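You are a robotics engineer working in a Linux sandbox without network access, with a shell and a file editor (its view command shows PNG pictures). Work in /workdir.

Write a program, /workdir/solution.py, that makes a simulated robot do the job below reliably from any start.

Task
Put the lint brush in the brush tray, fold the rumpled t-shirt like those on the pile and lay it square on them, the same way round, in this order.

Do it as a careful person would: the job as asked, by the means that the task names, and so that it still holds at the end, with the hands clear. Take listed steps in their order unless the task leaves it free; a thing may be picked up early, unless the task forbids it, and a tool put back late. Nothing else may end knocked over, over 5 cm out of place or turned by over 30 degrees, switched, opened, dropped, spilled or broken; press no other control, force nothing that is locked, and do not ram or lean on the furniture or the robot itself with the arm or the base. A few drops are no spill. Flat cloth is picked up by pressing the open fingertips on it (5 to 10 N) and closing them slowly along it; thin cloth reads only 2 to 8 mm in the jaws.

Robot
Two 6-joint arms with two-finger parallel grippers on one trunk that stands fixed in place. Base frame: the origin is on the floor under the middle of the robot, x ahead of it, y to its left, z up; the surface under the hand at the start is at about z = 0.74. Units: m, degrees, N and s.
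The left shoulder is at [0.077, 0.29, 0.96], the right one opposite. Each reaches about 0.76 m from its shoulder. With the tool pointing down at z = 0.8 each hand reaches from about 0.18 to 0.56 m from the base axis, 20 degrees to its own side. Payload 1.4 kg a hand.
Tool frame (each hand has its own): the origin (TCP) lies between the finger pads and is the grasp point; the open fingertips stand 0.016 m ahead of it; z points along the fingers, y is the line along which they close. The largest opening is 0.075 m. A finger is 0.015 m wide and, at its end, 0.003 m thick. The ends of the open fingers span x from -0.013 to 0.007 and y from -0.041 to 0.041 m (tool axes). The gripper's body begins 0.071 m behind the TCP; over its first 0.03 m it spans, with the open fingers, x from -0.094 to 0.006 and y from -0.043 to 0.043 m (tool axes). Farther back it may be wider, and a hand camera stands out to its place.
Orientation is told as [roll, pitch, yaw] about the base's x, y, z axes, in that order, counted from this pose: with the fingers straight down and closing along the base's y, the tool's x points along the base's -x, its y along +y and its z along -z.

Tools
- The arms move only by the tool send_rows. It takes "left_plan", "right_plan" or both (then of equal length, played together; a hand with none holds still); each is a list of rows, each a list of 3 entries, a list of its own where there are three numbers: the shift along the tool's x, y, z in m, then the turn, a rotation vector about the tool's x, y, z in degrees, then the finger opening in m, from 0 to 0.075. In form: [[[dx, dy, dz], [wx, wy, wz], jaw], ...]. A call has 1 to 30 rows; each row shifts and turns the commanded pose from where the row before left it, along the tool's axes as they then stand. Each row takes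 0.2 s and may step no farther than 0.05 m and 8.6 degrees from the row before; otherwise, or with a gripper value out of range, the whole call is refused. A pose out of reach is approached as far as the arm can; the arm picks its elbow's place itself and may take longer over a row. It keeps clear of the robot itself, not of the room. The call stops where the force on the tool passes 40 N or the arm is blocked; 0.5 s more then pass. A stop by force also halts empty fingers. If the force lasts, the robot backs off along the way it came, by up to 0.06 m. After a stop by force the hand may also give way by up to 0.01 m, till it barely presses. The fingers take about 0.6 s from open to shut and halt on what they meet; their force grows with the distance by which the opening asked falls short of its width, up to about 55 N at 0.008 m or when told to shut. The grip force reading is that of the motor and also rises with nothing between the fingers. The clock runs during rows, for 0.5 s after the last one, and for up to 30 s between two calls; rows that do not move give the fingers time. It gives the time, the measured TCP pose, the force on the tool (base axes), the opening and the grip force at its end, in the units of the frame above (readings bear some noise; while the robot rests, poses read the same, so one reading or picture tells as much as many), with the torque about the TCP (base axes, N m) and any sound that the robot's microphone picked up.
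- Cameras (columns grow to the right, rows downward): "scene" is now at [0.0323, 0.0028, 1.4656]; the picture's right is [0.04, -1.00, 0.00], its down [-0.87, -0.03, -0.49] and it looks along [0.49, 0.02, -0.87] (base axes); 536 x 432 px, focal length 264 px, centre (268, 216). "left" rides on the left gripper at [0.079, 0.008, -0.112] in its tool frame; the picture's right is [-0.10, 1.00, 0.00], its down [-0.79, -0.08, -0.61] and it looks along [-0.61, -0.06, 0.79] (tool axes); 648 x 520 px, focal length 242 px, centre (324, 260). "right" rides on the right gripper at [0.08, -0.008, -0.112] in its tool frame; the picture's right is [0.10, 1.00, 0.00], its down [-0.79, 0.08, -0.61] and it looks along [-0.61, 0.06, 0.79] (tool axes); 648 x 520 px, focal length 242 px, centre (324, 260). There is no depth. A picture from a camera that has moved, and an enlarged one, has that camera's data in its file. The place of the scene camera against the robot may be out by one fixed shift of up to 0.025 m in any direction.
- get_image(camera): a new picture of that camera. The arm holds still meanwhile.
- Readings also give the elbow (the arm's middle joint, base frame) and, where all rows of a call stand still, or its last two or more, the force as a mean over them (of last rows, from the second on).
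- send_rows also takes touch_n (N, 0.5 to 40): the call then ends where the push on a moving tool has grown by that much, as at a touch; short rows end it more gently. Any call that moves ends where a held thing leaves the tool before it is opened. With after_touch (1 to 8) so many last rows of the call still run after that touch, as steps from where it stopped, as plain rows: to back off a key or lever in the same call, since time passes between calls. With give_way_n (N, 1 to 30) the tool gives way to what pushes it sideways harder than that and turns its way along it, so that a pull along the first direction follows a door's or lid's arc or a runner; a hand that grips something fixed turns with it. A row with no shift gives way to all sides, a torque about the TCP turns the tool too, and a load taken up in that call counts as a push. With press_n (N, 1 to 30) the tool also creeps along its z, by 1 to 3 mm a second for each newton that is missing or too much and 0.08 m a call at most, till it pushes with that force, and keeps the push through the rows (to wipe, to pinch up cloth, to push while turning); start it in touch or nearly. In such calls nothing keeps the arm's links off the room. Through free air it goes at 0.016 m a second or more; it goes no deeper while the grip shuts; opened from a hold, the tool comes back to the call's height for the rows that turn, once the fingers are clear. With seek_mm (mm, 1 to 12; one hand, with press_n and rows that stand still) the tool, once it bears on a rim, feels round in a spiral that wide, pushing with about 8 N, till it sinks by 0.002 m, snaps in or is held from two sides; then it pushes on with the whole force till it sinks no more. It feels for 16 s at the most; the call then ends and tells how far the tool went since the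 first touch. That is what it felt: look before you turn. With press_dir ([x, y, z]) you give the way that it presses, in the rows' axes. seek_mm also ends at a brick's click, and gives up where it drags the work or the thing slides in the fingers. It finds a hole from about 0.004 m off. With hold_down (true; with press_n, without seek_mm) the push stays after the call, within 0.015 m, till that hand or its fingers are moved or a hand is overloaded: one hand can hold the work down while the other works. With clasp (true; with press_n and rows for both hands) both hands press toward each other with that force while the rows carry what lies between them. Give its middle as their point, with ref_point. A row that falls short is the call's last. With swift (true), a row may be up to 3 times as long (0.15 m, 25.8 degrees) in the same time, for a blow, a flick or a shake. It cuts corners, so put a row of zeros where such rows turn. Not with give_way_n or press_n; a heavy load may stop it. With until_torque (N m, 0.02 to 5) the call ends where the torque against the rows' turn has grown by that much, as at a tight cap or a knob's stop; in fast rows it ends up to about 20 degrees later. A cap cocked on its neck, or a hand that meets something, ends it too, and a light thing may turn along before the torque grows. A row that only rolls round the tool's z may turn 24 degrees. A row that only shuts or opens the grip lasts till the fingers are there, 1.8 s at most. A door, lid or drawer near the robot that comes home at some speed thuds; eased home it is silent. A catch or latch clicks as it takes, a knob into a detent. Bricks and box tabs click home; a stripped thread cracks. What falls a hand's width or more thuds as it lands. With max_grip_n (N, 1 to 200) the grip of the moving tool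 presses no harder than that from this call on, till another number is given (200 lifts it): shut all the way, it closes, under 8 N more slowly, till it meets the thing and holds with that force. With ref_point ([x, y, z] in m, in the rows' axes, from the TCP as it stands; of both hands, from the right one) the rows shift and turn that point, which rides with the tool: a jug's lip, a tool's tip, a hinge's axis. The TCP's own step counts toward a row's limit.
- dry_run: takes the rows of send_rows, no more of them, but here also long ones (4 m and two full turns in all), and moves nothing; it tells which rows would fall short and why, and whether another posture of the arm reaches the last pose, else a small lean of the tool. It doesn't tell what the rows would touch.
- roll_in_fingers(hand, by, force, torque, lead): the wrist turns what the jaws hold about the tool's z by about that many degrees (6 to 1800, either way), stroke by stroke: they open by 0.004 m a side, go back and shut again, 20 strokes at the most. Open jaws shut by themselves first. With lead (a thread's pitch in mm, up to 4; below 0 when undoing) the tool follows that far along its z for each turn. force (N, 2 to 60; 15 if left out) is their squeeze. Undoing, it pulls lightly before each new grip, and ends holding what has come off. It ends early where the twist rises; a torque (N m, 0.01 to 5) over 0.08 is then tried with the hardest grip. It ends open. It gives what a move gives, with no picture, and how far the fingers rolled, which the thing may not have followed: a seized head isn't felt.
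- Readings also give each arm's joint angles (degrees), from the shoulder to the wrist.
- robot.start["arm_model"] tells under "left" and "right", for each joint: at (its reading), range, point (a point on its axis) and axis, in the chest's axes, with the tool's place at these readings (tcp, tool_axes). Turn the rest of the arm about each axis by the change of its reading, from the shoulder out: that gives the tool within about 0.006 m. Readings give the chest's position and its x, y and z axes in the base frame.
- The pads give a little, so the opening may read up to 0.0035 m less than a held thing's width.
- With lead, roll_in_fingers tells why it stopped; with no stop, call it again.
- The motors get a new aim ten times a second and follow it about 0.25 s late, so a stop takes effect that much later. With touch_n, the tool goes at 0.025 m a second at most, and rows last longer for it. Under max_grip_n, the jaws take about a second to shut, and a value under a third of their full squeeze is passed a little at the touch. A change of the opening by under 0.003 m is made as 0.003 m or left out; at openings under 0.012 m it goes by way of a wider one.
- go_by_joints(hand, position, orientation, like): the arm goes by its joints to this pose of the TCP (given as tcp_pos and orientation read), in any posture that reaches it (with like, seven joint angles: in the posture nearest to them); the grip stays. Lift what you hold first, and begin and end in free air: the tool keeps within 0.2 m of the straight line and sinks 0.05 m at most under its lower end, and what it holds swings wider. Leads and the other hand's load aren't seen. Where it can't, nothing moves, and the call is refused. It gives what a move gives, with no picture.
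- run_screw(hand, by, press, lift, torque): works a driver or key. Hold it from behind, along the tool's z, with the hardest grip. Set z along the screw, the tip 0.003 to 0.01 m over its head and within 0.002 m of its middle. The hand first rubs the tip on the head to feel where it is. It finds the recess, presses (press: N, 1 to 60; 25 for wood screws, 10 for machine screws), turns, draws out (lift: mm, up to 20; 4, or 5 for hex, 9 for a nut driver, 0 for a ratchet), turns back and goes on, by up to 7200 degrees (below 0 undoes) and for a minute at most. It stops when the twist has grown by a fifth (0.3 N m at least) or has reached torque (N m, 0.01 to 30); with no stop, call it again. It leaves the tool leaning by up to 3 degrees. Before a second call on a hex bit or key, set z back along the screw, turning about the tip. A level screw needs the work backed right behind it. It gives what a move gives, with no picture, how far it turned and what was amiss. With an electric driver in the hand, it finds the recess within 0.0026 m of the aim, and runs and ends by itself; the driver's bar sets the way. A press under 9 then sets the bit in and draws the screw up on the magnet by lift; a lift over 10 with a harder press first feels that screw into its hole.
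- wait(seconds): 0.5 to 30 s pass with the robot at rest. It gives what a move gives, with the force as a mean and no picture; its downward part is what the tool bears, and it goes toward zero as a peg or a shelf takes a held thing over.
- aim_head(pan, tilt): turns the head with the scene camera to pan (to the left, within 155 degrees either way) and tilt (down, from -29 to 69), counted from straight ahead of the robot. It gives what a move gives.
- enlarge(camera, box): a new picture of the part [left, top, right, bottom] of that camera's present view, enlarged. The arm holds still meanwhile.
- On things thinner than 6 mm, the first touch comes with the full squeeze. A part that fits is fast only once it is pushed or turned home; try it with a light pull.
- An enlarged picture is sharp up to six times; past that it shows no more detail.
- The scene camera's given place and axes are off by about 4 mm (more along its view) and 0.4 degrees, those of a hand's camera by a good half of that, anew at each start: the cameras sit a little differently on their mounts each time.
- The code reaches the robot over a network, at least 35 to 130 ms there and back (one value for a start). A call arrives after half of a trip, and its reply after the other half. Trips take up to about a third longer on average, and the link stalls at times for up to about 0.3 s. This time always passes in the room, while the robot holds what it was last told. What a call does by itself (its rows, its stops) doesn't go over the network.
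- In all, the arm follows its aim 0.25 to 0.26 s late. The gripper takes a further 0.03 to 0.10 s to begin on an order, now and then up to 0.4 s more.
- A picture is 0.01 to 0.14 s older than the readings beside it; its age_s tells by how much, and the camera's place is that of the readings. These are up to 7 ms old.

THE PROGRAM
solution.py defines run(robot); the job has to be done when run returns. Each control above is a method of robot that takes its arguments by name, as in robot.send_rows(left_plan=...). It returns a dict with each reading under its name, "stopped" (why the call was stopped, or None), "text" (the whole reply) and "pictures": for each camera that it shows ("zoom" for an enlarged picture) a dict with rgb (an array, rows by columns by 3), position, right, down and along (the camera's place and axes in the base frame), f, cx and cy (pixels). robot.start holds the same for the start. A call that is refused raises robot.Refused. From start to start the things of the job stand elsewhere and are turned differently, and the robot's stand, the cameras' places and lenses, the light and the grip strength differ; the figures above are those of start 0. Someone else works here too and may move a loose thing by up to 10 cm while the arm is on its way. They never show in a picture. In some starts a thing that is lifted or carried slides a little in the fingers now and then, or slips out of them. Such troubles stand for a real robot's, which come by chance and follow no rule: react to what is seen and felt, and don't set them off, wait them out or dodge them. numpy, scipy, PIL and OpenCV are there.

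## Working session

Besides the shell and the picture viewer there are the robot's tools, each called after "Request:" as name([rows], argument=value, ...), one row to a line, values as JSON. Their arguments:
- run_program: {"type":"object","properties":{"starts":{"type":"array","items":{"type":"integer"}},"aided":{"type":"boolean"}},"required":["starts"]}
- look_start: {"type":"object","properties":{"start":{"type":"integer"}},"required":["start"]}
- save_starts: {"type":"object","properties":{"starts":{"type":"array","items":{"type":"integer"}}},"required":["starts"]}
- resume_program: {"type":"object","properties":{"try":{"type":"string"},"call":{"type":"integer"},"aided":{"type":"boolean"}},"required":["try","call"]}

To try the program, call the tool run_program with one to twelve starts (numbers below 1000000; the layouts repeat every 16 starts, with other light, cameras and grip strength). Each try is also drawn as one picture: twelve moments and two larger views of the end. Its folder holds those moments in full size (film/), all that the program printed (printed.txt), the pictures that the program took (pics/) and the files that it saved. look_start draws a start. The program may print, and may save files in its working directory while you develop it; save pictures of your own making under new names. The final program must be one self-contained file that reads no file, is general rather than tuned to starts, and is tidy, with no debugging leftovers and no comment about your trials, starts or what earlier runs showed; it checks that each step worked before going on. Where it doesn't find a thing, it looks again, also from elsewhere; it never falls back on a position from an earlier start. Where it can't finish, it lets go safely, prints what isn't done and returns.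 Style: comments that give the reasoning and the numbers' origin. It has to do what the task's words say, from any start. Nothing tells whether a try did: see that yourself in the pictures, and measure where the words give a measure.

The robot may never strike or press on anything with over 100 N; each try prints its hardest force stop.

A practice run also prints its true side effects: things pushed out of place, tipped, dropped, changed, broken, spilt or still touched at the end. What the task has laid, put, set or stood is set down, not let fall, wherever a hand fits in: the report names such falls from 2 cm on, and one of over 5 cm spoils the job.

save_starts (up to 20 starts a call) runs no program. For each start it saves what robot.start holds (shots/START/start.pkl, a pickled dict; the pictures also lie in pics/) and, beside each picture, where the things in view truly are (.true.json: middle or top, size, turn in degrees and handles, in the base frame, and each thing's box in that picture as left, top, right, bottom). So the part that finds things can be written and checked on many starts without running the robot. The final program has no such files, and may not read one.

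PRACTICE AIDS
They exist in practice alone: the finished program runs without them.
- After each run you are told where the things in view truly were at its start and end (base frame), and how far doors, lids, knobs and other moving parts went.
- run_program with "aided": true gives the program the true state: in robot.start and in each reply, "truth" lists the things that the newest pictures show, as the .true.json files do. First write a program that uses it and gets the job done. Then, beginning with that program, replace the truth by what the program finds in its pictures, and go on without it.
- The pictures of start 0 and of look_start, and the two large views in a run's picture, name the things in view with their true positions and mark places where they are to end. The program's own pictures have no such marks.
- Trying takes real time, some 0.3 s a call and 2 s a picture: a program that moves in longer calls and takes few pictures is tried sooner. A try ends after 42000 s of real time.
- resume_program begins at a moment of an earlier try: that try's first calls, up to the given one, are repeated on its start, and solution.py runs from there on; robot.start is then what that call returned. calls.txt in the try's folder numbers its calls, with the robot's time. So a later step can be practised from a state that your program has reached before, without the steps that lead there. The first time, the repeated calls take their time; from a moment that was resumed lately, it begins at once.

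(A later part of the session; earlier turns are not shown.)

View /workdir/runs/024_start4/film.png

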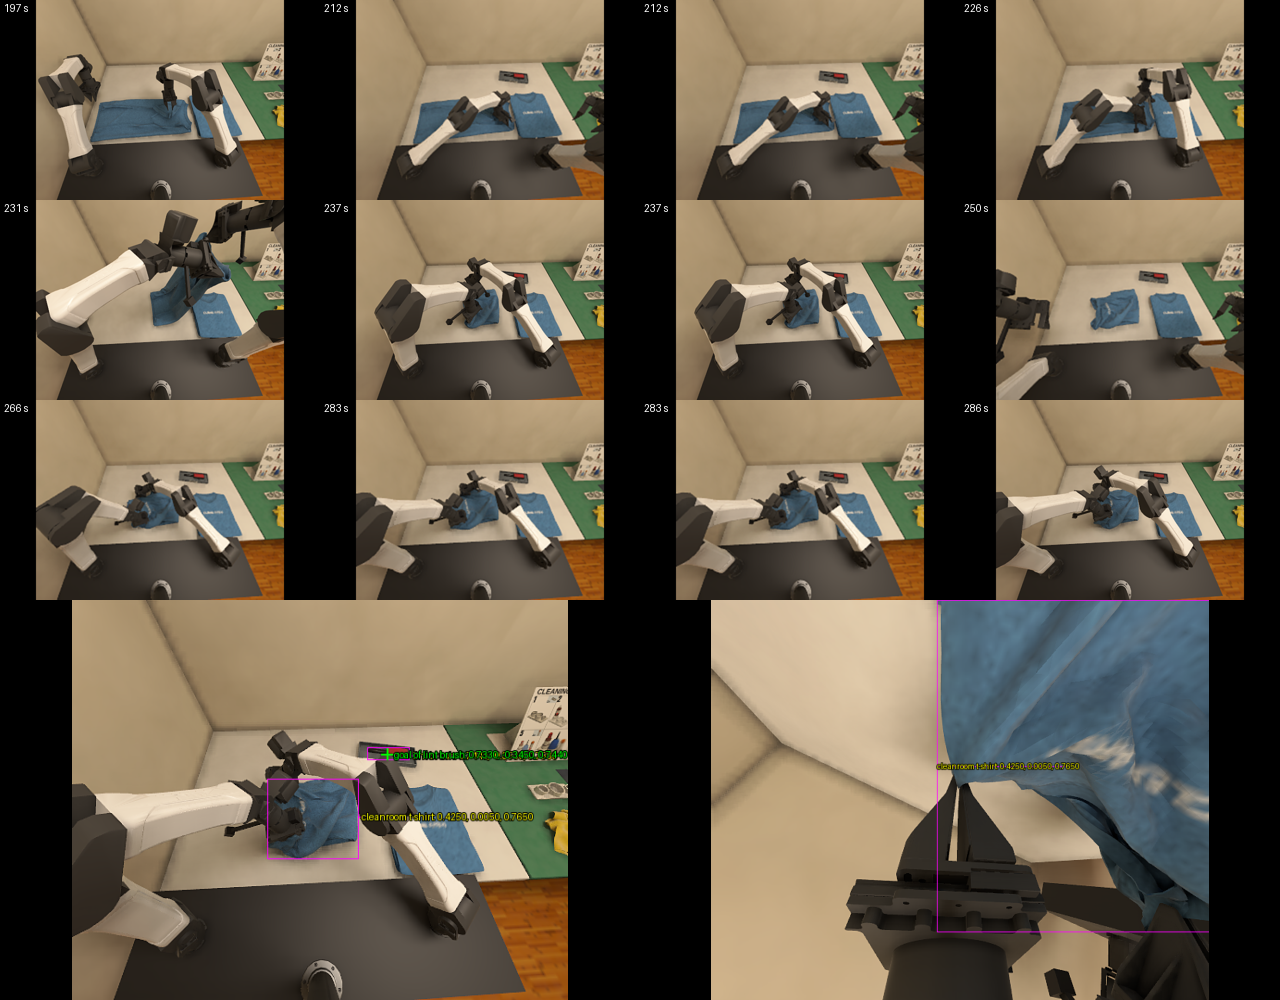

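```bash
cd /workdir; ls; wc -l dev/*.py; cat solution.py
```

```text
dev
pics
runs
shots
solution.py
start0
view
   79 dev/base.py
  151 dev/brush.py
   27 dev/clear.py
  267 dev/cloth.py
  249 dev/core.py
   34 dev/dbg.py
   34 dev/fake.py
   46 dev/kin.py
   11 dev/lays.py
    5 dev/m.py
   17 dev/mont.py
  194 dev/motion.py
  130 dev/shape.py
   38 dev/sights.py
   33 dev/sim.py
   14 dev/sp.py
   18 dev/st.py
   16 dev/stage.py
   18 dev/t1.py
   23 dev/top.py
   10 dev/v.py
    6 dev/zs.py
 1420 total
import sys;sys.path.insert(0,'/workdir/dev')
from cloth import *
import dbg,traceback
def run(robot):
    n=dbg.which(robot)%6;robot=dbg.Spy(robot);b=Body(robot);b.face_table();b.park()
    try:
        stow_brush(b);dbg.state(b,'brush')
        pile=Pile(b.look());b.pile=pile
        spread(b,pile);dbg.state(b,'down')
        turn_over(b,pile);dbg.state(b,'up')
        turn_over(b,pile);dbg.state(b,'flat')
        fold_far(b,pile);dbg.state(b,'strip')
        s=pleat(b,pile);print(s);dbg.state(b,'pleat')
        fold_hem(b,pile,s,pull=[.06,.09][n%2]);dbg.state(b,'packet')
        stack(b,pile);dbg.state(b,'done')
    except Exception as e: print(repr(e),traceback.format_exc().split('\n')[-6:-3]);b.give_up_hold()
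    b.look();b.look((.16,.62,-.6,-.2))
```

```bash
cd /workdir; cat dev/core.py dev/motion.py
```

```text
import cv2
import numpy as np
from scipy.spatial.transform import Rotation

HANDS = ("left", "right")
TABLE = 0.74
TIP = 0.016
DOWN = np.diag([-1.0, 1.0, -1.0])
UP = np.array([0.0, 0.0, 1.0])


class Trouble(Exception):
    pass


def unit(v):
    v = np.asarray(v, float)
    return v / np.linalg.norm(v)


def heading(deg):
    return np.array([np.cos(np.radians(deg)), np.sin(np.radians(deg))])


def bearing(v):
    return float(np.degrees(np.arctan2(v[1], v[0])))


def wrap(deg, period=360.0):
    return (deg + period / 2) % period - period / 2


def at(xy, z):
    return np.array([xy[0], xy[1], z], float)


def spin(rotvec):
    return cv2.Rodrigues(np.asarray(rotvec, float))[0]


def tilt(lean, toward):
    """The turn that swings downward fingers by so many degrees toward a bearing."""
    dx, dy = heading(toward)
    return spin(np.radians(lean) * np.array([dy, -dx, 0.0]))


def attitude(yaw, lean=0.0, toward=0.0):
    """Fingers down, turned by yaw, then leaned so that they point toward a bearing."""
    return tilt(lean, toward) @ spin(np.radians(yaw) * UP) @ DOWN


class Reach:
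    """Closed-form joint angles of one arm, with its sizes taken from the robot's arm model."""

    def __init__(self, model, chest):
        point = np.array(model["point"]) + chest
        axes = np.array(model["tool_axes"]).T
        self.base = point[0, :2]
        self.shoulder = np.array([np.linalg.norm(point[1, :2] - self.base), point[1, 2]])
        self.upper = np.linalg.norm(point[3] - point[1])
        self.fore = np.linalg.norm(point[4] - point[3])
        wrist = point[6] + axes[:, 2] * ((point[5] - point[6]) @ axes[:, 2])
        self.neck = np.linalg.norm(wrist - point[4])
        self.tool = axes.T @ (np.array(model["tcp"]) + chest - wrist)
        self.limit = np.array(model["range"])[4:]
        self.bend0 = model["at"][4] - wrap(self._slope(point[4] - point[3]) - self._slope(wrist - point[4], point[4] - point[3]))

    @staticmethod
    def _slope(v, outward=None):
        outward = unit((v if outward is None else outward)[:2])
        return bearing([v[:2] @ outward, v[2]])

    def solve(self, p, R):
        """Stretch left in the arm (m) and the three wrist angles."""
        wrist = p - R @ self.tool
        out = at(unit(wrist[:2] - self.base), 0)
        side = np.cross(UP, out)
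        z = R[:, 2]
        u = unit([z @ out, z[2]])
        v = np.array([np.linalg.norm(wrist[:2] - self.base), wrist[2]]) - self.neck * u - self.shoulder
        d = np.linalg.norm(v)
        cos = (d * d + self.fore ** 2 - self.upper ** 2) / (2 * d * self.fore)
        fore = bearing(v) - np.degrees(np.arccos(np.clip(cos, -1, 1)))
        bend = wrap(fore - bearing(u) + self.bend0)
        swing = 90 + np.degrees(np.arcsin(np.clip(z @ side, -1, 1)))
        axis5 = -u[1] * out + u[0] * UP
        roll = np.degrees(np.arctan2(axis5 @ R[:, 1], -axis5 @ R[:, 0]))
        return self.upper + self.fore - d, np.array([bend, swing, roll]), d

    def slack(self, tip, R):
        """Stretch left in the arm with the fingertips at this pose; below zero it is out of reach."""
        slack, q, d = self.solve(tip - TIP * R[:, 2], R)
        inside = d > 0.13 and np.all(q > self.limit[:, 0] + 4) and np.all(q < self.limit[:, 1] - 4)
        return slack if inside else -1.0

    def toward(self, p):
        return bearing(p[:2] - self.base)

    def leaned(self, tip, R, lean):
        return tilt(lean, self.toward(tip)) @ R

    def lean(self, tip, R):
        """Least outward lean that reaches the pose with stretch to spare, else the best one."""
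        spare = np.clip(0.012 + 0.3 * (tip[2] - 0.82), 0.012, 0.045)
        best = -1.0, 0
        for lean in range(0, 121, 3):
            slack = self.slack(tip, self.leaned(tip, R, lean))
            if slack >= spare:
                return lean
            if slack > best[0] + 0.001:
                best = slack, lean
        return best[1]


# The hand as balls (x, y, z from the fingertips, radius): its camera, the gripper's body and the two ends of its rail.
HAND = np.array([[0.088, 0, -0.137, 0.026], [-0.018, 0, -0.066, 0.056], [-0.077, 0.03, -0.078, 0.033], [-0.077, -0.03, -0.078, 0.033]])
PLATFORM = np.array([0.152, 0.87])


def room(tip, R):
    """How far the hand stays from the platform that the arms stand on."""
    gap = np.maximum((tip + HAND[:, :3] @ R.T)[:, ::2] - PLATFORM, 0)
    return np.min(np.linalg.norm(gap, axis=1) - HAND[:, 3])


def project(pic, points):
    d = np.asarray(points, float) - pic["position"]
    depth = d @ pic["along"]
    return np.stack([pic["cx"] + pic["f"] * (d @ pic["right"]) / depth,
                     pic["cy"] + pic["f"] * (d @ pic["down"]) / depth], -1)


class Plan:
    """The scene picture redrawn as seen from straight above, for things at height z."""
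    CELL = 0.002

    def __init__(self, pic, z, area):
        self.pic, self.z, self.area = pic, z, area
        x0, x1, y0, y1 = area
        self.origin = np.array([x1, y1])
        rows, cols = np.mgrid[:round((x1 - x0) / self.CELL), :round((y1 - y0) / self.CELL)]
        self.xy = self.origin - self.CELL * np.stack([rows, cols], -1)
        uv = project(pic, np.dstack([self.xy, np.full(rows.shape, z)])).astype(np.float32) - 0.5
        h, w = pic["rgb"].shape[:2]
        self.seen = (uv[..., 0] >= 0) & (uv[..., 0] <= w - 1) & (uv[..., 1] >= 0) & (uv[..., 1] <= h - 1)
        self.rgb = cv2.remap(np.ascontiguousarray(pic["rgb"]), uv[..., 0], uv[..., 1], cv2.INTER_LINEAR)
        rgb = cv2.GaussianBlur(self.rgb.astype(np.float32), (0, 0), 0.8) + 4
        grey = rgb.mean(-1)
        table = np.median(rgb[self.seen & (grey >= np.percentile(grey[self.seen], 70))], axis=0)
        r, g, b = np.moveaxis(np.log(rgb / table), -1, 0)
        self.light = np.exp((r + g + b) / 3)
        self.blueness = b - r
        self.redness = r - (g + b) / 2
        self.blue = self.seen & (b - r > 0.28) & (b - g > 0.03)
        self.red = self.seen & (self.redness > 0.55)

    def cell(self, xy):
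        return (self.origin - np.asarray(xy)[..., :2]) / self.CELL

    def lift(self, xy, z):
        """Where a point drawn at xy really is if it lies at height z."""
        eye = np.asarray(self.pic["position"])
        return eye[:2] + (np.asarray(xy) - eye[:2]) * (eye[2] - z) / (eye[2] - self.z)


def disc(radius):
    n = 2 * round(radius / Plan.CELL) + 1
    return cv2.getStructuringElement(cv2.MORPH_ELLIPSE, (n, n))


def opened(mask, radius):
    return cv2.morphologyEx(mask.astype(np.uint8), cv2.MORPH_OPEN, disc(radius)) > 0


def closed(mask, radius):
    return cv2.morphologyEx(mask.astype(np.uint8), cv2.MORPH_CLOSE, disc(radius)) > 0


def grown(mask, radius):
    return cv2.dilate(mask.astype(np.uint8), disc(radius)) > 0


def blobs(mask, least):
    n, labels, stats, _ = cv2.connectedComponentsWithStats(mask.astype(np.uint8))
    order = np.argsort(-stats[1:, cv2.CC_STAT_AREA]) + 1
    return [labels == i for i in order if stats[i, cv2.CC_STAT_AREA] * Plan.CELL ** 2 >= least]


def filled(mask):
    contours, _ = cv2.findContours(mask.astype(np.uint8), cv2.RETR_EXTERNAL, cv2.CHAIN_APPROX_NONE)
    return cv2.drawContours(np.zeros(mask.shape, np.uint8), contours, -1, 1, -1) > 0


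def box_of(points):
    """Middle, bearing of the long side, length and width of the tightest rectangle."""
    middle, (a, b), angle = cv2.minAreaRect((points * 1000).astype(np.float32))
    if a < b:
        a, b, angle = b, a, angle + 90
    return np.array(middle) / 1000, wrap(angle, 180), a / 1000, b / 1000


BRUSH_TOP = 0.025
PAD_LENGTH = 0.091
PAD_TO_MIDDLE = 0.044


def find_pad(plan):
    """Middle, bearing and length of the brush's red pad, as drawn in the plan."""
    for pad in blobs(opened(plan.red, 0.004), 0.0008):
        centre, yaw, length, width = box_of(plan.xy[pad])
        if 0.06 < length < 0.16 and width < 0.085:
            return centre, yaw, length
    return None


def find_brush(plan):
    """Middle of the brush and the bearing from its handle to its head."""
    dark = plan.seen & (plan.light < 0.3) & ~plan.blue & ~plan.red
    pad = find_pad(plan)
    if pad:
        centre, yaw = plan.lift(pad[0], TABLE + BRUSH_TOP), pad[1]
        rel = plan.lift(plan.xy[dark], TABLE + BRUSH_TOP / 2) - centre
        along, beside = rel @ heading(yaw), np.abs(rel @ heading(yaw + 90))
        handle = along[(np.abs(along) > 0.06) & (np.abs(along) < 0.14) & (beside < 0.018)]
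        if len(handle) > 60:
            yaw = wrap(yaw + 180) if np.median(handle) > 0 else yaw
            return centre - PAD_TO_MIDDLE * heading(yaw), yaw
    # Pad down or on its side the brush is a dark bar, wider at the head.
    for blob in blobs(opened(closed(dark | plan.red, 0.004), 0.005), 0.003):
        points = plan.lift(plan.xy[blob], TABLE + BRUSH_TOP / 2)
        middle, yaw, length, width = box_of(points)
        if 0.16 < length < 0.23 and 0.025 < width < 0.075:
            return middle, yaw if (points.mean(0) - middle) @ heading(yaw) > 0 else wrap(yaw + 180)
    return None


TRAY_RIM = 0.024


def find_tray(plan):
    """Middle, bearing, length and width of the shallow grey tray."""
    around = cv2.GaussianBlur(cv2.dilate(cv2.medianBlur(plan.light, 5), np.ones((71, 71), np.uint8)), (0, 0), 10)
    dull = plan.seen & (plan.light < 0.72 * around) & ~grown(plan.blue, 0.004)
    for blob in blobs(opened(filled(closed(dull, 0.004)), 0.012), 0.015):
        middle, yaw, length, width = box_of(plan.lift(plan.xy[blob], TABLE + TRAY_RIM / 2))
        full = blob.sum() * Plan.CELL ** 2 / (length * width)
        if 0.2 < length < 0.34 and 0.08 < width < 0.18 and full > 0.8 and abs(np.median(plan.redness[blob])) < 0.4:
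            return middle, yaw, length, width
    return None
from core import *

OPEN = 0.075
WORK = (0.18, 0.94, -0.66, 0.49)
LEFTMOST = 0.438


class Grip:
    """A pinch astride an edge: one finger lands on the table, the other on the cloth."""

    def __init__(self, edge, inward, yaw, deep=0.012, opening=0.052, dip=0, lean=0):
        self.edge, self.inward, self.xy = edge, inward, edge + deep * inward
        self.yaw, self.opening, self.dip, self.lean = yaw, opening, dip, lean

    def spot(self, shift, R):
        """Where the hand goes and how wide it opens: next to the wall or the platform it stays back and opens wider."""
        xy = np.minimum(self.xy + shift, [1, LEFTMOST])
        while room(at(xy, TABLE - 0.015), R) < 0.009:
            xy = xy + [0.001, 0]
        return xy, min(self.opening + 2 * max((xy - self.xy - shift) @ self.inward, 0), OPEN)


class Body:
    """The robot, moved by fingertip poses in the base frame."""

    def __init__(self, robot):
        self.robot = robot
        self.now = robot.start
        self.reach = {h: Reach(robot.start["arm_model"][h], robot.start["chest position"]) for h in HANDS}
        self.aim = {h: self.pose(h) for h in HANDS}
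        self.jaw = {h: min(OPEN, self.width(h)) for h in HANDS}
        self.shifts = [np.zeros(2)]

    def pose(self, hand):
        R = Rotation.from_euler("xyz", self.now[hand + "_orientation"], degrees=True).as_matrix() @ DOWN
        return np.array(self.now[hand + "_tcp_pos"]) + TIP * R[:, 2], R

    def offset(self):
        """What the hands' cameras have found so far of the scene camera's error."""
        return np.median(self.shifts, axis=0)

    def width(self, hand):
        return self.now[hand + "_width"]

    def play(self, tracks, **options):
        count = len(next(iter(tracks.values())))
        for first in range(0, count, 30):
            plans = {}
            for hand, track in tracks.items():
                p, R = self.aim[hand]
                rows = []
                for p2, R2, jaw in track[first:first + 30]:
                    shift = R.T @ (p2 - p - TIP * (R2[:, 2] - R[:, 2]))
                    turn = Rotation.from_matrix(R.T @ R2).as_rotvec(degrees=True)
                    rows.append([shift.tolist(), turn.tolist(), float(np.clip(jaw, 0, OPEN))])
                    p, R = p2, R2
                plans[hand + "_plan"] = rows
            self.now = self.robot.send_rows(**plans, **options)
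            short = any("out of reach" in key for key in self.now)
            for hand, track in tracks.items():
                p, R, self.jaw[hand] = track[first:first + 30][-1]
                self.aim[hand] = self.pose(hand) if self.now["stopped"] or short else (p, R)
            if self.now["stopped"] or short:
                return False
        return True

    def tracks(self, ways, step):
        """Rows through each hand's waypoints (position, attitude, jaw; None keeps the value)."""
        last = {h: (*self.aim[h], self.jaw[h]) for h in ways}
        tracks = {h: [] for h in ways}
        for k in range(len(next(iter(ways.values())))):
            goal = {h: [old if new is None else new for new, old in zip(ways[h][k], last[h])] for h in ways}
            spins = {h: Rotation.from_matrix(last[h][1].T @ goal[h][1]).as_rotvec() for h in ways}
            size = step[k] if isinstance(step, list) else step
            n = max(max(np.linalg.norm(goal[h][0] - last[h][0]) / size, np.degrees(np.linalg.norm(spins[h])) / 8.4) for h in ways)
            n = max(1, int(np.ceil(n - 1e-6)))
            for h in ways:
                p, R, jaw = last[h]
                tracks[h] += [(p + (goal[h][0] - p) * s, R @ spin(spins[h] * s), jaw + (goal[h][2] - jaw) * s)
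                              for s in np.arange(1, n + 1) / n]
                last[h] = tracks[h][-1]
        return tracks

    def go(self, ways, step=0.045, rest=0, **options):
        """Move through waypoints, leaning the fingers outward wherever the reach asks for it."""
        tracks = self.tracks({h: way if isinstance(way, list) else [way] for h, way in ways.items()}, step)
        for h, track in tracks.items():
            reach = self.reach[h]
            leans = np.array([reach.lean(p, R) for p, R, _ in track])
            rows = np.arange(len(track))
            leans = (leans - 5 * np.abs(rows[:, None] - rows)).max(1)
            tracks[h] = [(p, reach.leaned(p, R, lean), jaw) for (p, R, jaw), lean in zip(track, leans)]
        return self.play({h: track + track[-1:] * rest for h, track in self.tracks(tracks, 0.047).items()}, **options)

    def must(self, ways, **how):
        if not self.go(ways, **how):
            raise Trouble(self.now["stopped"] or "a pose was out of reach")

    def settle(self, goals, within=0.003, tries=3):
        """The soft joints stop short of the aim; shift the aim by what is missing."""
        for _ in range(tries):
            miss = {h: goal - self.pose(h)[0] for h, goal in goals.items()}
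            miss = {h: m for h, m in miss.items() if np.abs(m).max() >= within}
            if not miss or not self.play({h: [(self.aim[h][0] + np.clip(0.8 * m, -0.015, 0.015), self.aim[h][1], self.jaw[h])] for h, m in miss.items()}):
                break

    def jaws(self, hands, openings, **options):
        return self.play({h: [(*self.aim[h], jaw) for jaw in openings] for h in hands}, **options)

    def park(self, hands=HANDS):
        homes = {"left": (np.array([0.2, 0.33, 1.005]), attitude(0, 15), OPEN),
                 "right": (np.array([0.18, -0.48, 0.985]), attitude(-50, 10, -50), OPEN)}
        self.go({h: [(homes[h][0] + [0.1, 0, -0.02], *homes[h][1:]), homes[h]] for h in hands})

    def give_up_hold(self):
        """Lower whatever is still held, let go and draw both hands back."""
        holding = [h for h in HANDS if self.jaw[h] < 0.005 and self.width(h) > 0.001]
        if holding:
            self.go({h: (at(np.maximum(self.aim[h][0][:2], [0.27, -1]), TABLE + 0.012), None, None) for h in holding}, step=0.02)
        self.jaws(HANDS, [0.045])
        low = [h for h in HANDS if self.aim[h][0][2] < 0.9]
        if low:
            self.go({h: (at(np.maximum(self.aim[h][0][:2], [0.27, -1]), 0.91), None, None) for h in low})
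        for h in sorted(HANDS, key=lambda h: abs(self.aim[h][0][1] - self.reach[h].base[1])):
            self.park([h])

    def face_table(self):
        self.now = self.robot.aim_head(pan=-3, tilt=57)
        self.view = self.robot.get_image(camera="scene")["pictures"]["scene"]

    def look(self, area=WORK):
        """Plan of the table from an enlarged scene picture that just covers it."""
        corners = [(x, y, TABLE) for x in area[:2] for y in area[2:]]
        uv = project(self.view, corners)
        h, w = self.view["rgb"].shape[:2]
        box = np.r_[np.clip(uv.min(0) - 4, 0, [w, h]), np.clip(uv.max(0) + 4, 0, [w, h])]
        pic = self.robot.enlarge(camera="scene", box=[int(v) for v in box])["pictures"]["zoom"]
        return Plan(dict(pic, position=pic["position"] + np.array([0.004, 0.001, -0.013])), TABLE + 0.005, area)

    def glance(self, hand, xy, z=TABLE + 0.005, size=0.12):
        pic = self.robot.get_image(camera=hand)["pictures"][hand]
        return Plan(pic, z, (xy[0] - size, xy[0] + size, xy[1] - size, xy[1] + size))

    def level(self, hand, xy, grip, surface=TABLE):
        """An attitude that reaches the spot and leans only about the closing line, but for the outer finger's dip."""
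        reach = self.reach[hand]
        outward = 1 if abs(wrap(grip.yaw - reach.toward(xy))) < 90 else -1
        options = [tilt(grip.dip, bearing(grip.inward)) @ attitude(grip.yaw, outward * lean, grip.yaw) for lean in sorted(range(grip.lean or -30, 57, 2), key=abs)]
        score = [min(reach.slack(at(xy, surface + 0.05), R) - 0.014, reach.slack(at(xy, surface), R) - 0.008,
                     room(at(xy, surface - 0.015), R) - 0.012, 0) for R in options]
        return options[int(np.argmax(score))]

    def hover(self, grips, z=TABLE + 0.045):
        """Bring the hands over their spots, well clear of the platform that the arms stand on."""
        ways = {}
        for h, (xy, R, opening) in grips.items():
            p = self.aim[h][0]
            ways[h] = [(np.array([max(p[0], 0.3, xy[0] - 0.05), p[1], min(p[2], 0.95)]), None, opening),
                       (np.array([max(xy[0] - 0.01, 0.25), xy[1] + 0.13 * (self.reach[h].base[1] - xy[1]), z + 0.05]), R, None), (at(xy, z), R, None)]
        self.must(ways)

    def pinch(self, spots, surface=TABLE, force=6, openings={}):
        """Press the hovering, open fingertips on the cloth and close them. Returns the hands that got nothing."""
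        above = {}
        for h, xy in spots.items():
            R = self.aim[h][1]
            above[h] = at(xy - 0.025 * R[:2, 2], surface + 0.022 + abs(R[2, 1]) * self.jaw[h] / 2)
        self.play(self.tracks({h: [(above[h] + self.aim[h][0] - self.pose(h)[0], None, openings.get(h))] for h in spots}, 0.03))
        self.settle(above, tries=2)
        self.play(self.tracks({h: [(self.aim[h][0] - 0.024 * UP, None, None)] for h in spots}, 0.013))
        down = unit(sum(-self.aim[h][1][2] for h in spots))
        shut = [0, 0, 0, 0, 0.3, 0.55, 0.8, 1, 1, 1]
        pressed = self.play({h: [(self.aim[h][0] - 0.0002 * (i + 1) * UP, self.aim[h][1], 0 if s == 1 else self.jaw[h] + s / 0.8 * (0.014 - self.jaw[h]))
                       for i, s in enumerate(shut)] for h in spots}, press_n=force, press_dir=down.tolist(), max_grip_n=35)
        self.play(self.tracks({h: [(self.aim[h][0] + 0.07 * UP, None, 0)] for h in spots}, 0.035))
        low = [h for h in spots if self.pose(h)[0][2] < surface + 0.012]
        if low:
            self.play({h: [(self.aim[h][0] + 0.03 * UP, self.aim[h][1], 0)] for h in low})
        for h in spots:
            p, R = self.aim[h]
            crept = R @ down
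            self.aim[h] = p + crept * (self.pose(h)[0][2] + 0.003 - p[2]) / crept[2], R
        return [h for h in spots if not pressed or not 0.001 < self.width(h) < 0.025]

    def release(self, sweeps, opening=0.025):
        """Open, brush the edge that stood in the jaws flat by the given sweep, and draw back."""
        ways = {}
        for h, sweep in sweeps.items():
            p, R = self.aim[h]
            away = unit(UP - R[:, 2])
            swept = p + at(sweep, 0.002)
            ways[h] = [(p + 0.0005 * UP, R, opening), (p + 0.001 * UP, R, opening), (swept, R, opening),
                       (swept + 0.04 * away, R, opening), (swept + 0.09 * away, R, opening)]
        self.go(ways, step=[0.02, 0.02, 0.012, 0.02, 0.045])
```

```bash
cd /workdir; cat dev/cloth.py dev/shape.py
```

```text
from shape import *

LENGTH, BODY, WIDTH = 0.677, 0.5, 0.286
FLAP = (BODY - WIDTH) / 2


def take(body, plan, pile, grips, surface=TABLE, force=6):
    """Each hand checks its spot with its own camera, then pinches."""
    todo, spots, openings = list(grips), {}, {}
    for attempt in range(3):
        over = {}
        for h in todo:
            R = body.level(h, np.maximum(grips[h].xy + body.offset(), [0.235, -1]), grips[h], surface)
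            xy, opening = grips[h].spot(body.offset(), R)
            over[h] = xy, R, opening
        if attempt:
            body.must({h: (at(xy, surface + 0.05), R, opening) for h, (xy, R, opening) in over.items()})
        else:
            body.hover(over, surface + 0.05)
        for h in todo:
            shift, wrong = sight(plan, body.glance(h, over[h][0], plan.z), pile, body.offset())
            body.robot.log('sight', h, grips[h].xy.round(3), shift.round(3), round(wrong, 3))
            if not attempt and wrong < 0.04 and over[h][1][2, 2] < -0.93:
                body.shifts.append(shift)
            if wrong > 0.08:
                shift = body.offset()
            spots[h], openings[h] = grips[h].spot(shift, over[h][1])
        todo = body.pinch({h: spots[h] for h in todo}, surface, force + 2 * attempt, openings)
        if not todo:
            return spots
    raise Trouble("the fingers got no cloth")


class Line:
    """The shirt held along y between both hands, as on a clothes line."""

    def __init__(self, body, span, yaws, left=0.42):
        self.body, self.span, self.yaws, self.left = body, span, yaws, left

    def move(self, path, step=0.04, rest=0, **how):
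        """path: x, z and how much shorter than the taut span the line is there."""
        ways = {h: [] for h in HANDS}
        for x, z, ease in path:
            pitch = np.clip(220 * (z - 0.95), 0, 75) - np.clip(200 * (0.34 - x), 0, 20)
            for h, y in (("left", self.left), ("right", self.left - self.span + ease)):
                ways[h].append((np.array([x, y, z]), tilt(pitch, 0) @ attitude(self.yaws[h]), None))
        self.last = path[-1]
        self.body.must(ways, step=step, rest=rest, **how)

    def measured(self):
        return self.body.pose("left")[0][1] - self.body.pose("right")[0][1]

    def tighten(self, lag):
        """Draw the hands apart till the cloth holds them back by this much more than the joints' friction does."""
        free = self.span - self.measured()
        for _ in range(7):
            self.span += 0.02
            self.move([self.last], step=0.02, rest=1)
            held = self.span - self.measured() - free
            self.body.robot.log('span', round(self.span, 3), round(free, 3), round(held, 3))
            if held > lag - 0.004:
                break
        self.span += lag - held


def lay(body, line, lag=0.018, near=0.252, out=0.7, mid=0.63, top=1.32):
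    line.move([(0.52, top - 0.05, 0.03), (0.52, top, 0)], rest=1)
    line.tighten(lag)
    body.robot.get_image(camera="scene")
    line.move([(0.5, top + 0.01, 0), (out, top - 0.02, 0), (mid, 1.13, 0.005), (near + 0.09, 0.85, lag), (near, 0.785, lag + 0.015), (near, 0.752, lag + 0.02)],
              step=[0.02, 0.047, 0.047, 0.04, 0.03, 0.02])
    body.release({"left": 0.008 * Y, "right": -0.008 * Y})
    body.park()


def spread(body, pile, from_tip=0.19, inset=0.012, hem_in=0.06, band_yaw=125, **how):
    plan = body.look()
    plan = Plan(plan.pic, TABLE + 0.025, plan.area)
    mask = shirt_mask(plan, pile.mask)
    edge = outline(plan, mask)
    tip = edge[np.argmax(edge @ [0.6, 1])]
    shoulder = ends_of_line(plan, mask, tip - from_tip * Y, X)[1] - inset * X
    for attempt in range(3):
        spot = shoulder + body.offset() - 0.015 * attempt * X
        R = attitude(band_yaw)
        body.hover({"right": (spot, R, 0.055)}, TABLE + 0.06)
        body.glance("right", spot)
        if not body.pinch({"right": spot}, force=4):
            break
    else:
        raise Trouble("the fingers got no cloth")
    body.must({"right": [(at(shoulder + [0.02, 0.0], 0.83), None, None), (np.array([0.6, -0.13, 0.87]), attitude(band_yaw * 0.8), None)]})
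    plan = body.look()
    mask = shirt_mask(plan, pile.mask)
    edge = outline(plan, mask)
    corner = edge[np.argmax(edge @ [-1, 1])]
    hem = ends_of_line(plan, mask, corner - hem_in * Y, X)[0]
    take(body, plan, pile, {"left": Grip(hem, X, 50, 0.008, 0.05, dip=3)})
    line = Line(body, 0.55, {"left": -20, "right": -75 if band_yaw < 60 else 10})
    body.must({"left": (np.array([0.38, 0.3, 0.95]), attitude(15), None), "right": (np.array([0.56, -0.14, 0.97]), attitude(line.yaws["right"]), None)})
    lay(body, line, **how)


def turn_over(body, pile, right_yaw=15, line_yaws=(-20, 50), **how):
    plan = body.look()
    mask = shirt_mask(plan, pile.mask)
    side = FarSide(plan, mask)
    if side.sharp > 0.009 and 0.13 < side.inward < 0.225:
        shoulder = side.top[np.argmin(np.abs(np.linalg.norm(side.top - side.collar, axis=1) - 0.084))]
    else:
        shoulder = side.shoulder(0.09)
    hem = ends_of_line(plan, mask, side.corner - 0.088 * side.across, side.axis)[1]
    turned = bearing(side.across)
    body.robot.log('turn', 'area', round(mask.sum() * Plan.CELL ** 2, 4), side.collar, *np.round([side.sharp, side.inward, side.length, turned], 3), hem, shoulder)
    take(body, plan, pile, {"left": Grip(hem, -side.axis, turned, dip=3), "right": Grip(shoulder, side.axis, turned + right_yaw, 0.009, 0.046)})
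    line = Line(body, min(np.linalg.norm(hem - shoulder) - 0.045, 0.6), dict(zip(HANDS, line_yaws)))
    line.move([(0.53, 0.93, 0.01)])
    lay(body, line, **how)


def arch(start, end, tuck, bulge=0.25, count=8):
    """Path of a folded edge: it hangs straight down from the fingers while the cloth peels off and settles."""
    half = np.linalg.norm(end - start) / 2 + tuck
    path = []
    for t in np.linspace(-1, 1, count + 1)[1:]:
        q = np.array([t, 1 - abs(t)])
        q += bulge * (unit(q) - q)
        path.append(at((start + end) / 2 + q[0] * (end - start) / 2, TABLE + 0.01 + 0.005 * (t + 1) + 0.92 * half * q[1]))
    return path


def fold_far(body, pile, width=0.28, bulge=0.25, slack=0.002):
    plan = body.look()
    mask = shirt_mask(plan, pile.mask)
    edge = outline(plan, mask)
    low, high = np.percentile(edge[:, 1], [1, 99])
    point, axis = side_line(plan, mask, np.linspace(low + 0.06, high - 0.05, 25), 0)
    across = np.array([axis[1], -axis[0]])
    collar = find_collar(edge, -axis)
    corner, tip = (edge[np.argmax(edge @ d)] for d in (across + axis, across - 0.5 * axis))
    top = walk(edge, int(np.argmax(edge @ (across - 0.5 * axis))), int(np.argmax(edge @ -axis)))
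    top = top[np.linalg.norm(top - tip, axis=1) > 0.022]
    top = top[top[:, 0] < 0.69]
    body.robot.log('far', point.round(3), round(bearing(axis), 1), 'collar', collar and [round((c - point) @ across, 3) for c in collar[:2]], 'corner', corner, 'tip', tip, top[0])
    grips = {"left": Grip(corner - 0.016 * across, -axis, 5, 0.008, 0.045), "right": Grip(top[0], axis, 22, 0.006, 0.04)}
    spots = take(body, plan, pile, grips)
    ways, sweeps = {}, {}
    for h, out in (("left", axis), ("right", -axis)):
        beyond = (grips[h].xy - point) @ across - width - 0.004
        end = spots[h] - 2 * beyond * across - slack * out
        ways[h] = [(p, tilt(15 * (1 - k / 3.5), 0) @ attitude(grips[h].yaw * (1 - k / 7)), None) for k, p in enumerate(arch(spots[h], end, 0, bulge))]
        sweeps[h] = -0.015 * across
    body.must({h: way[1:] for h, way in ways.items()}, step=0.025)
    body.release(sweeps)
    body.park()


def strip_of(plan, mask):
    edge = outline(plan, mask)
    low, high = np.percentile(edge[:, 1], [1, 99])
    ys = np.linspace(low + 0.05, high - 0.04, 25)
    (near, a), (far, b) = side_line(plan, mask, ys, 0), side_line(plan, mask, ys, 1)
    axis = unit(a + b)
    return edge, (near, a), (far, b), axis, np.array([axis[1], -axis[0]])


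def pleat(body, pile, grip_y=0.24, hem_y=0.135):
    """Draw the hem into the right hand's reach; the slack goes into a loose pleat."""
    plan = body.look()
    mask = shirt_mask(plan, pile.mask)
    edge, near, far, axis, across = strip_of(plan, mask)
    sides = ends_of_line(plan, mask, near[0] + (grip_y - near[0][1]) * near[1], across)
    middle = (sides[0] + sides[1]) / 2
    collar, hem = ends_of_line(plan, mask, middle, axis)
    body.robot.log('strip', round(bearing(near[1]), 1), round(bearing(far[1]), 1), round((far[0] - near[0]) @ across, 3), collar, hem)
    grips = {"left": Grip(sides[1], -across, bearing(across) - 90, dip=5), "right": Grip(sides[0] - 0.07 * near[1], across, bearing(across) + 90, dip=5, lean=26)}
    spots = take(body, plan, pile, grips)
    draw = hem[1] - hem_y
    turns = {h: body.aim[h][1] for h in HANDS}
    body.must({h: [(at(spots[h] - part * draw * axis, z), turns[h], None) for part, z in ((0.15, 0.815), (0.4, 0.84), (0.75, 0.83), (1, 0.79), (1, 0.775))] for h in HANDS}, step=0.03)
    body.release({"left": 0.008 * across, "right": -0.008 * across})
    body.park()
    return collar, axis, (hem - collar) @ axis


def fold_hem(body, pile, strip, short=0.033, inside=0.038, pull=0.07):
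    collar, axis, length = strip
    across = np.array([axis[1], -axis[0]])
    plan = body.look()
    mask = shirt_mask(plan, pile.mask)
    edge = outline(plan, mask)
    corners = {h: edge[np.argmax(edge @ (axis + sign * 0.7 * across))] for h, sign in (("left", 1), ("right", -1))}
    along = unit(corners["left"] - corners["right"])
    inward = np.array([along[1], -along[0]])
    ends = {h: ends_of_line(plan, mask, corners[h] + sign * inside * along, -inward)[1] for h, sign in (("left", -1), ("right", 1))}
    body.robot.log('hem', corners, ends)
    spots = take(body, plan, pile, {"right": Grip(ends["right"], inward, bearing(along), 0.014, 0.055, dip=3)})
    body.must({"right": (None, tilt(42, 90) @ tilt(8, 180) @ attitude(25), None)})
    spots.update(take(body, plan, pile, {"left": Grip(ends["left"], inward, bearing(along) - 10, 0.014, 0.055, dip=4)}))
    span = np.linalg.norm(spots["left"] - spots["right"]) + 0.002
    base = collar + body.offset()

    def go(stops, step, move=body.must, **how):
        move({h: [(at(base + up * axis + sign * span / 2 * across, z), tilt(lean, 90) @ tilt(back, 180) @ attitude(35) if h == "right" else attitude(-30, 25, -90), None)
                       for up, z, lean, back in stops] for h, sign in (("left", 1), ("right", -1))}, step=step, **how)

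    land = short + 0.036
    half = (length - short) / 2
    fold = short + half
    go([(fold + 0.01, 0.87, 42, 8), (fold + 0.04, 1.0, 45, 0), (fold + 0.05, TABLE + half + pull, 50, 0)], 0.035, body.go)
    body.robot.get_image(camera="scene")
    go([(fold + 0.015, TABLE + half - 0.01, 45, 0), (fold - 0.45 * half, TABLE + 0.7 * half, 30, 0), (land + 0.03, TABLE + 0.1, 10, 8), (land, TABLE + 0.055, 5, 10), (land, TABLE + 0.025, 5, 10)], [0.03, 0.035, 0.035, 0.025, 0.02])
    body.release({h: -0.025 * axis for h in HANDS})
    body.park()


def stack(body, pile, below=0.048):
    plan = body.look()
    plan = Plan(plan.pic, TABLE + 0.008, plan.area)
    mask = shirt_mask(plan, pile.mask)
    edge, near, far, axis, across = strip_of(plan, mask)
    shoulder = ends_of_line(plan, mask, near[0] + 0.02 * across, axis)[0]
    side = ends_of_line(plan, mask, shoulder + below * axis, across)[0]
    top = ends_of_line(plan, mask, far[0] - 0.035 * across, axis)[0]
    grips = {"left": Grip(side, across, bearing(across) - 85, 0.014, 0.056, dip=6), "right": Grip(top, axis, bearing(across) + 5, 0.027, 0.075, dip=6)}
    body.robot.log('packet', round(bearing(axis), 1), round((far[0] - near[0]) @ across, 3), round(np.ptp(edge @ axis), 3), side, top)
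    spots = take(body, plan, pile, {"left": grips["left"]})
    body.must({"left": (None, tilt(42, -90) @ attitude(-80), None)})
    spots.update(take(body, plan, pile, {"right": grips["right"]}))
    # Where the gripped points belong: the packet turned over and laid on the pile, middle on middle.
    middle = (edge @ across).mean() * across + ((edge @ axis).max() + (edge @ axis).min()) / 2 * axis
    ahead = heading(wrap(pile.yaw, 180))
    left = np.array([-ahead[1], ahead[0]])
    goals = {h: pile.middle + body.offset() - ((g.xy - middle) @ axis) * ahead - ((g.xy - middle) @ across) * left for h, g in grips.items()}
    hang = (edge @ axis).max() - np.mean([g.xy @ axis for g in grips.values()])
    carry(body, spots, goals, hang, ahead)


def carry(body, spots, goals, hang, ahead):
    span = np.linalg.norm(spots["right"] - spots["left"]) - 0.004
    mid = (spots["left"] + spots["right"]) / 2
    first = bearing(spots["right"] - spots["left"])
    end = (goals["left"] + goals["right"]) / 2
    last = bearing(goals["right"] - goals["left"])
    body.robot.log('carry', spots, goals, round(hang, 3))

    def go(stops, step, **how):
        ways = {h: [] for h in HANDS}
        for xy, z, turn, left_yaw, right_yaw in stops:
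            ways["left"].append((at(xy - span / 2 * heading(turn), z), tilt(42, -90) @ attitude(left_yaw), None))
            ways["right"].append((at(xy + span / 2 * heading(turn), z), attitude(right_yaw), None))
        body.must(ways, step=step, **how)

    high = PILE_TOP + hang + 0.035
    near = end - (hang - 0.01) * ahead
    go([(mid + [0, 0.03], 0.88, first, -70, 5), (mid + [0, 0.1], 1.03, first, -35, 0), (mid + [0, 0.08], high, first, -10, 0)], 0.035)
    body.robot.get_image(camera="scene")
    go([(np.array([0.33, -0.26]), high, -45, -10, -45), (end * [0, 1] + [0.3, 0], high, last, 0, -85), (near, high, last, 0, -85)], 0.03, rest=2)
    body.robot.get_image(camera="scene")
    body.robot.get_image(camera="right")
    go([(near, high - 0.03, last, 0, -85), (near + 0.04 * ahead, high - 0.07, last, 0, -85), (end - 0.04 * ahead, PILE_TOP + 0.1, last, 5, -85),
        (end, PILE_TOP + 0.06, last, 5, -85), (end, PILE_TOP + 0.03, last, 5, -85)], 0.025)
    body.robot.get_image(camera="scene")
    body.robot.get_image(camera="right")
    body.release({"left": 0.03 * heading(126), "right": 0.04 * ahead}, opening=0.03)
    body.go({"left": (np.array([0.3, 0.0, 0.98]), attitude(-45), None)})
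    body.park()
from brush import *

PILE_TOP = TABLE + 0.04
X, Y = np.array([1.0, 0.0]), np.array([0.0, 1.0])


def outline(plan, mask):
    contours, _ = cv2.findContours(mask.astype(np.uint8), cv2.RETR_EXTERNAL, cv2.CHAIN_APPROX_NONE)
    c = max(contours, key=len)[:, 0]
    return plan.xy[c[:, 1], c[:, 0]]


def find_pile(plan):
    parts = blobs(opened(filled(plan.blue), 0.008), 0.04)
    def fullness(blob):
        _, _, a, b = box_of(plan.xy[blob])
        return blob.sum() * Plan.CELL ** 2 / (a * b)
    return max(parts, key=fullness)


def shirt_mask(plan, pile):
    return filled(blobs(opened(closed(plan.blue, 0.002) & ~grown(pile, 0.006), 0.004), 0.02)[0])


def find_collar(edge, toward):
    """The two collar points: ends of the hull's side that spans the neck hollow."""
    hull = np.sort(cv2.convexHull(np.round(edge * 1000).astype(np.int32), returnPoints=False)[:, 0])
    centre = edge.mean(0)
    best = None
    for i, j in zip(hull, np.roll(hull, -1)):
        a, b = edge[i], edge[j]
        span = np.linalg.norm(b - a)
        if not 0.12 < span < 0.21:
            continue
        out = unit([b[1] - a[1], a[0] - b[0]])
        out *= np.sign(out @ (a - centre))
        between = edge[i:j] if i < j else np.r_[edge[i:], edge[:j]]
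        depth = ((a - between) @ out).max()
        if 0.008 < depth < 0.05 and out @ toward > 0.7 and (best is None or out @ toward > best[0]):
            best = out @ toward, a, b, out
    return best and best[1:]


def ends_of_line(plan, mask, point, direction):
    s = np.arange(-0.8, 0.8, 0.001)
    pts = point + s[:, None] * direction
    rc = np.round(plan.cell(pts)).astype(int)
    ok = (rc >= 0).all(1) & (rc < mask.shape).all(1)
    inside = pts[ok][mask[rc[ok, 0], rc[ok, 1]]]
    return inside[0], inside[-1]


def fit_line(points):
    vx, vy, x, y = cv2.fitLine(points.astype(np.float32) * 1000, cv2.DIST_HUBER, 2, 0.01, 0.01)[:, 0]
    return np.array([x, y]) / 1000, np.array([vx, vy], float)


def walk(edge, start, end):
    """The outline from one of its points to another, the short way round."""
    n = len(edge)
    step = 1 if (end - start) % n < n / 2 else -1
    return edge[(start + step * np.arange((step * (end - start)) % n + 1)) % n]


def peaks(edge, reach=12):
    """How far each point of the outline stands out from the chord between its neighbours."""
    before, after = np.roll(edge, reach, 0), np.roll(edge, -reach, 0)
    chord = after - before
    normal = np.c_[chord[:, 1], -chord[:, 0]] / np.maximum(np.linalg.norm(chord, axis=1), 1e-6)[:, None]
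    normal *= np.sign(np.sum(normal * (edge - edge.mean(0))))
    return np.sum((edge - before) * normal, 1)


def side_line(plan, mask, ys, end):
    point, axis = fit_line(np.array([ends_of_line(plan, mask, y * Y, X)[end] for y in ys]))
    return point, axis * np.sign(axis[1])


class FarSide:
    """The far side of a shirt that lies across the table with its hem at the left."""

    def __init__(self, plan, mask):
        self.edge = edge = outline(plan, mask)
        self.corner = edge[np.argmax(edge @ [0.8, 1])]
        self.point, self.axis = side_line(plan, mask, self.corner[1] - np.linspace(0.04, 0.32, 25), 1)
        self.across = np.array([self.axis[1], -self.axis[0]])
        inward, up = (self.point - edge) @ self.across, (self.corner - edge) @ self.axis
        tip = int(np.argmax(0.5 * up - inward))
        sharp = peaks(edge)
        collar = int(np.argmax(np.where((inward > 0.11) & (inward < 0.23) & (up > 0.5), sharp + 0.1 * up - 0.02 * inward, -1)))
        self.top = walk(edge, collar, tip)
        self.tip, self.collar = edge[tip], edge[collar]
        self.sharp, self.inward, self.length = sharp[collar], inward[collar], up[collar]

    def shoulder(self, inward):
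        """The point of the shoulder's edge that lies so far inside the side seam."""
        return self.top[np.argmin(np.abs((self.point - self.top) @ self.across - inward))]


def sight(plan, near, pile, guess):
    """The shift that carries the scene camera's plan onto a hand camera's plan of the same cloth."""
    rgb = cv2.GaussianBlur(near.rgb.astype(np.float32), (0, 0), 0.8) + 4
    colour, grey = np.log(rgb[..., 2] / rgb[..., 0]), rgb.mean(-1)
    table = near.seen & (near.xy[..., 0] - guess[0] > 0.18)
    cloth = colour > np.mean(np.percentile(colour[table], [6, 94]))
    finger = ~cloth & (grey < 0.42 * np.percentile(grey[table & ~cloth], 90))
    middle = near.xy.mean((0, 1))
    weight = np.exp(-0.5 * np.sum((near.xy - middle) ** 2, -1) / 0.06 ** 2) * ~grown(opened(finger, 0.002) | ~table, 0.004)
    for z in (TABLE, PILE_TOP):
        weight *= ~pile.covers(near.lift(near.xy, z) - guess, 0.012)
    n = 20
    row, col = np.round(plan.cell(near.origin - guess)).astype(int)
    pad = 200
    known = np.pad(plan.blue, pad)[pad + row - n:pad + row + cloth.shape[0] + n, pad + col - n:pad + col + cloth.shape[1] + n]
    wrong = cv2.matchTemplate(known.astype(np.float32), (weight * (1 - 2 * cloth)).astype(np.float32), cv2.TM_CCORR) + np.sum(weight * cloth)
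    shifts = near.origin - plan.origin + Plan.CELL * (np.moveaxis(np.mgrid[-n:n + 1, -n:n + 1], 0, -1) + [row, col])
    cost = wrong * Plan.CELL ** 2 + 0.4 * np.sum((shifts - guess) ** 2, -1)
    best = np.unravel_index(np.argmin(cost), cost.shape)
    return shifts[best], wrong[best] / weight.sum()


class Pile:
    def __init__(self, plan):
        self.mask = find_pile(plan)
        self.edge = plan.lift(outline(plan, self.mask), PILE_TOP - 0.008)
        self.middle, self.yaw, self.length, self.width = box_of(self.edge)

    def covers(self, xy, margin=0.0):
        rel = xy - self.middle
        return (np.abs(rel @ heading(self.yaw)) < self.length / 2 + margin) & (np.abs(rel @ heading(self.yaw + 90)) < self.width / 2 + margin)
```

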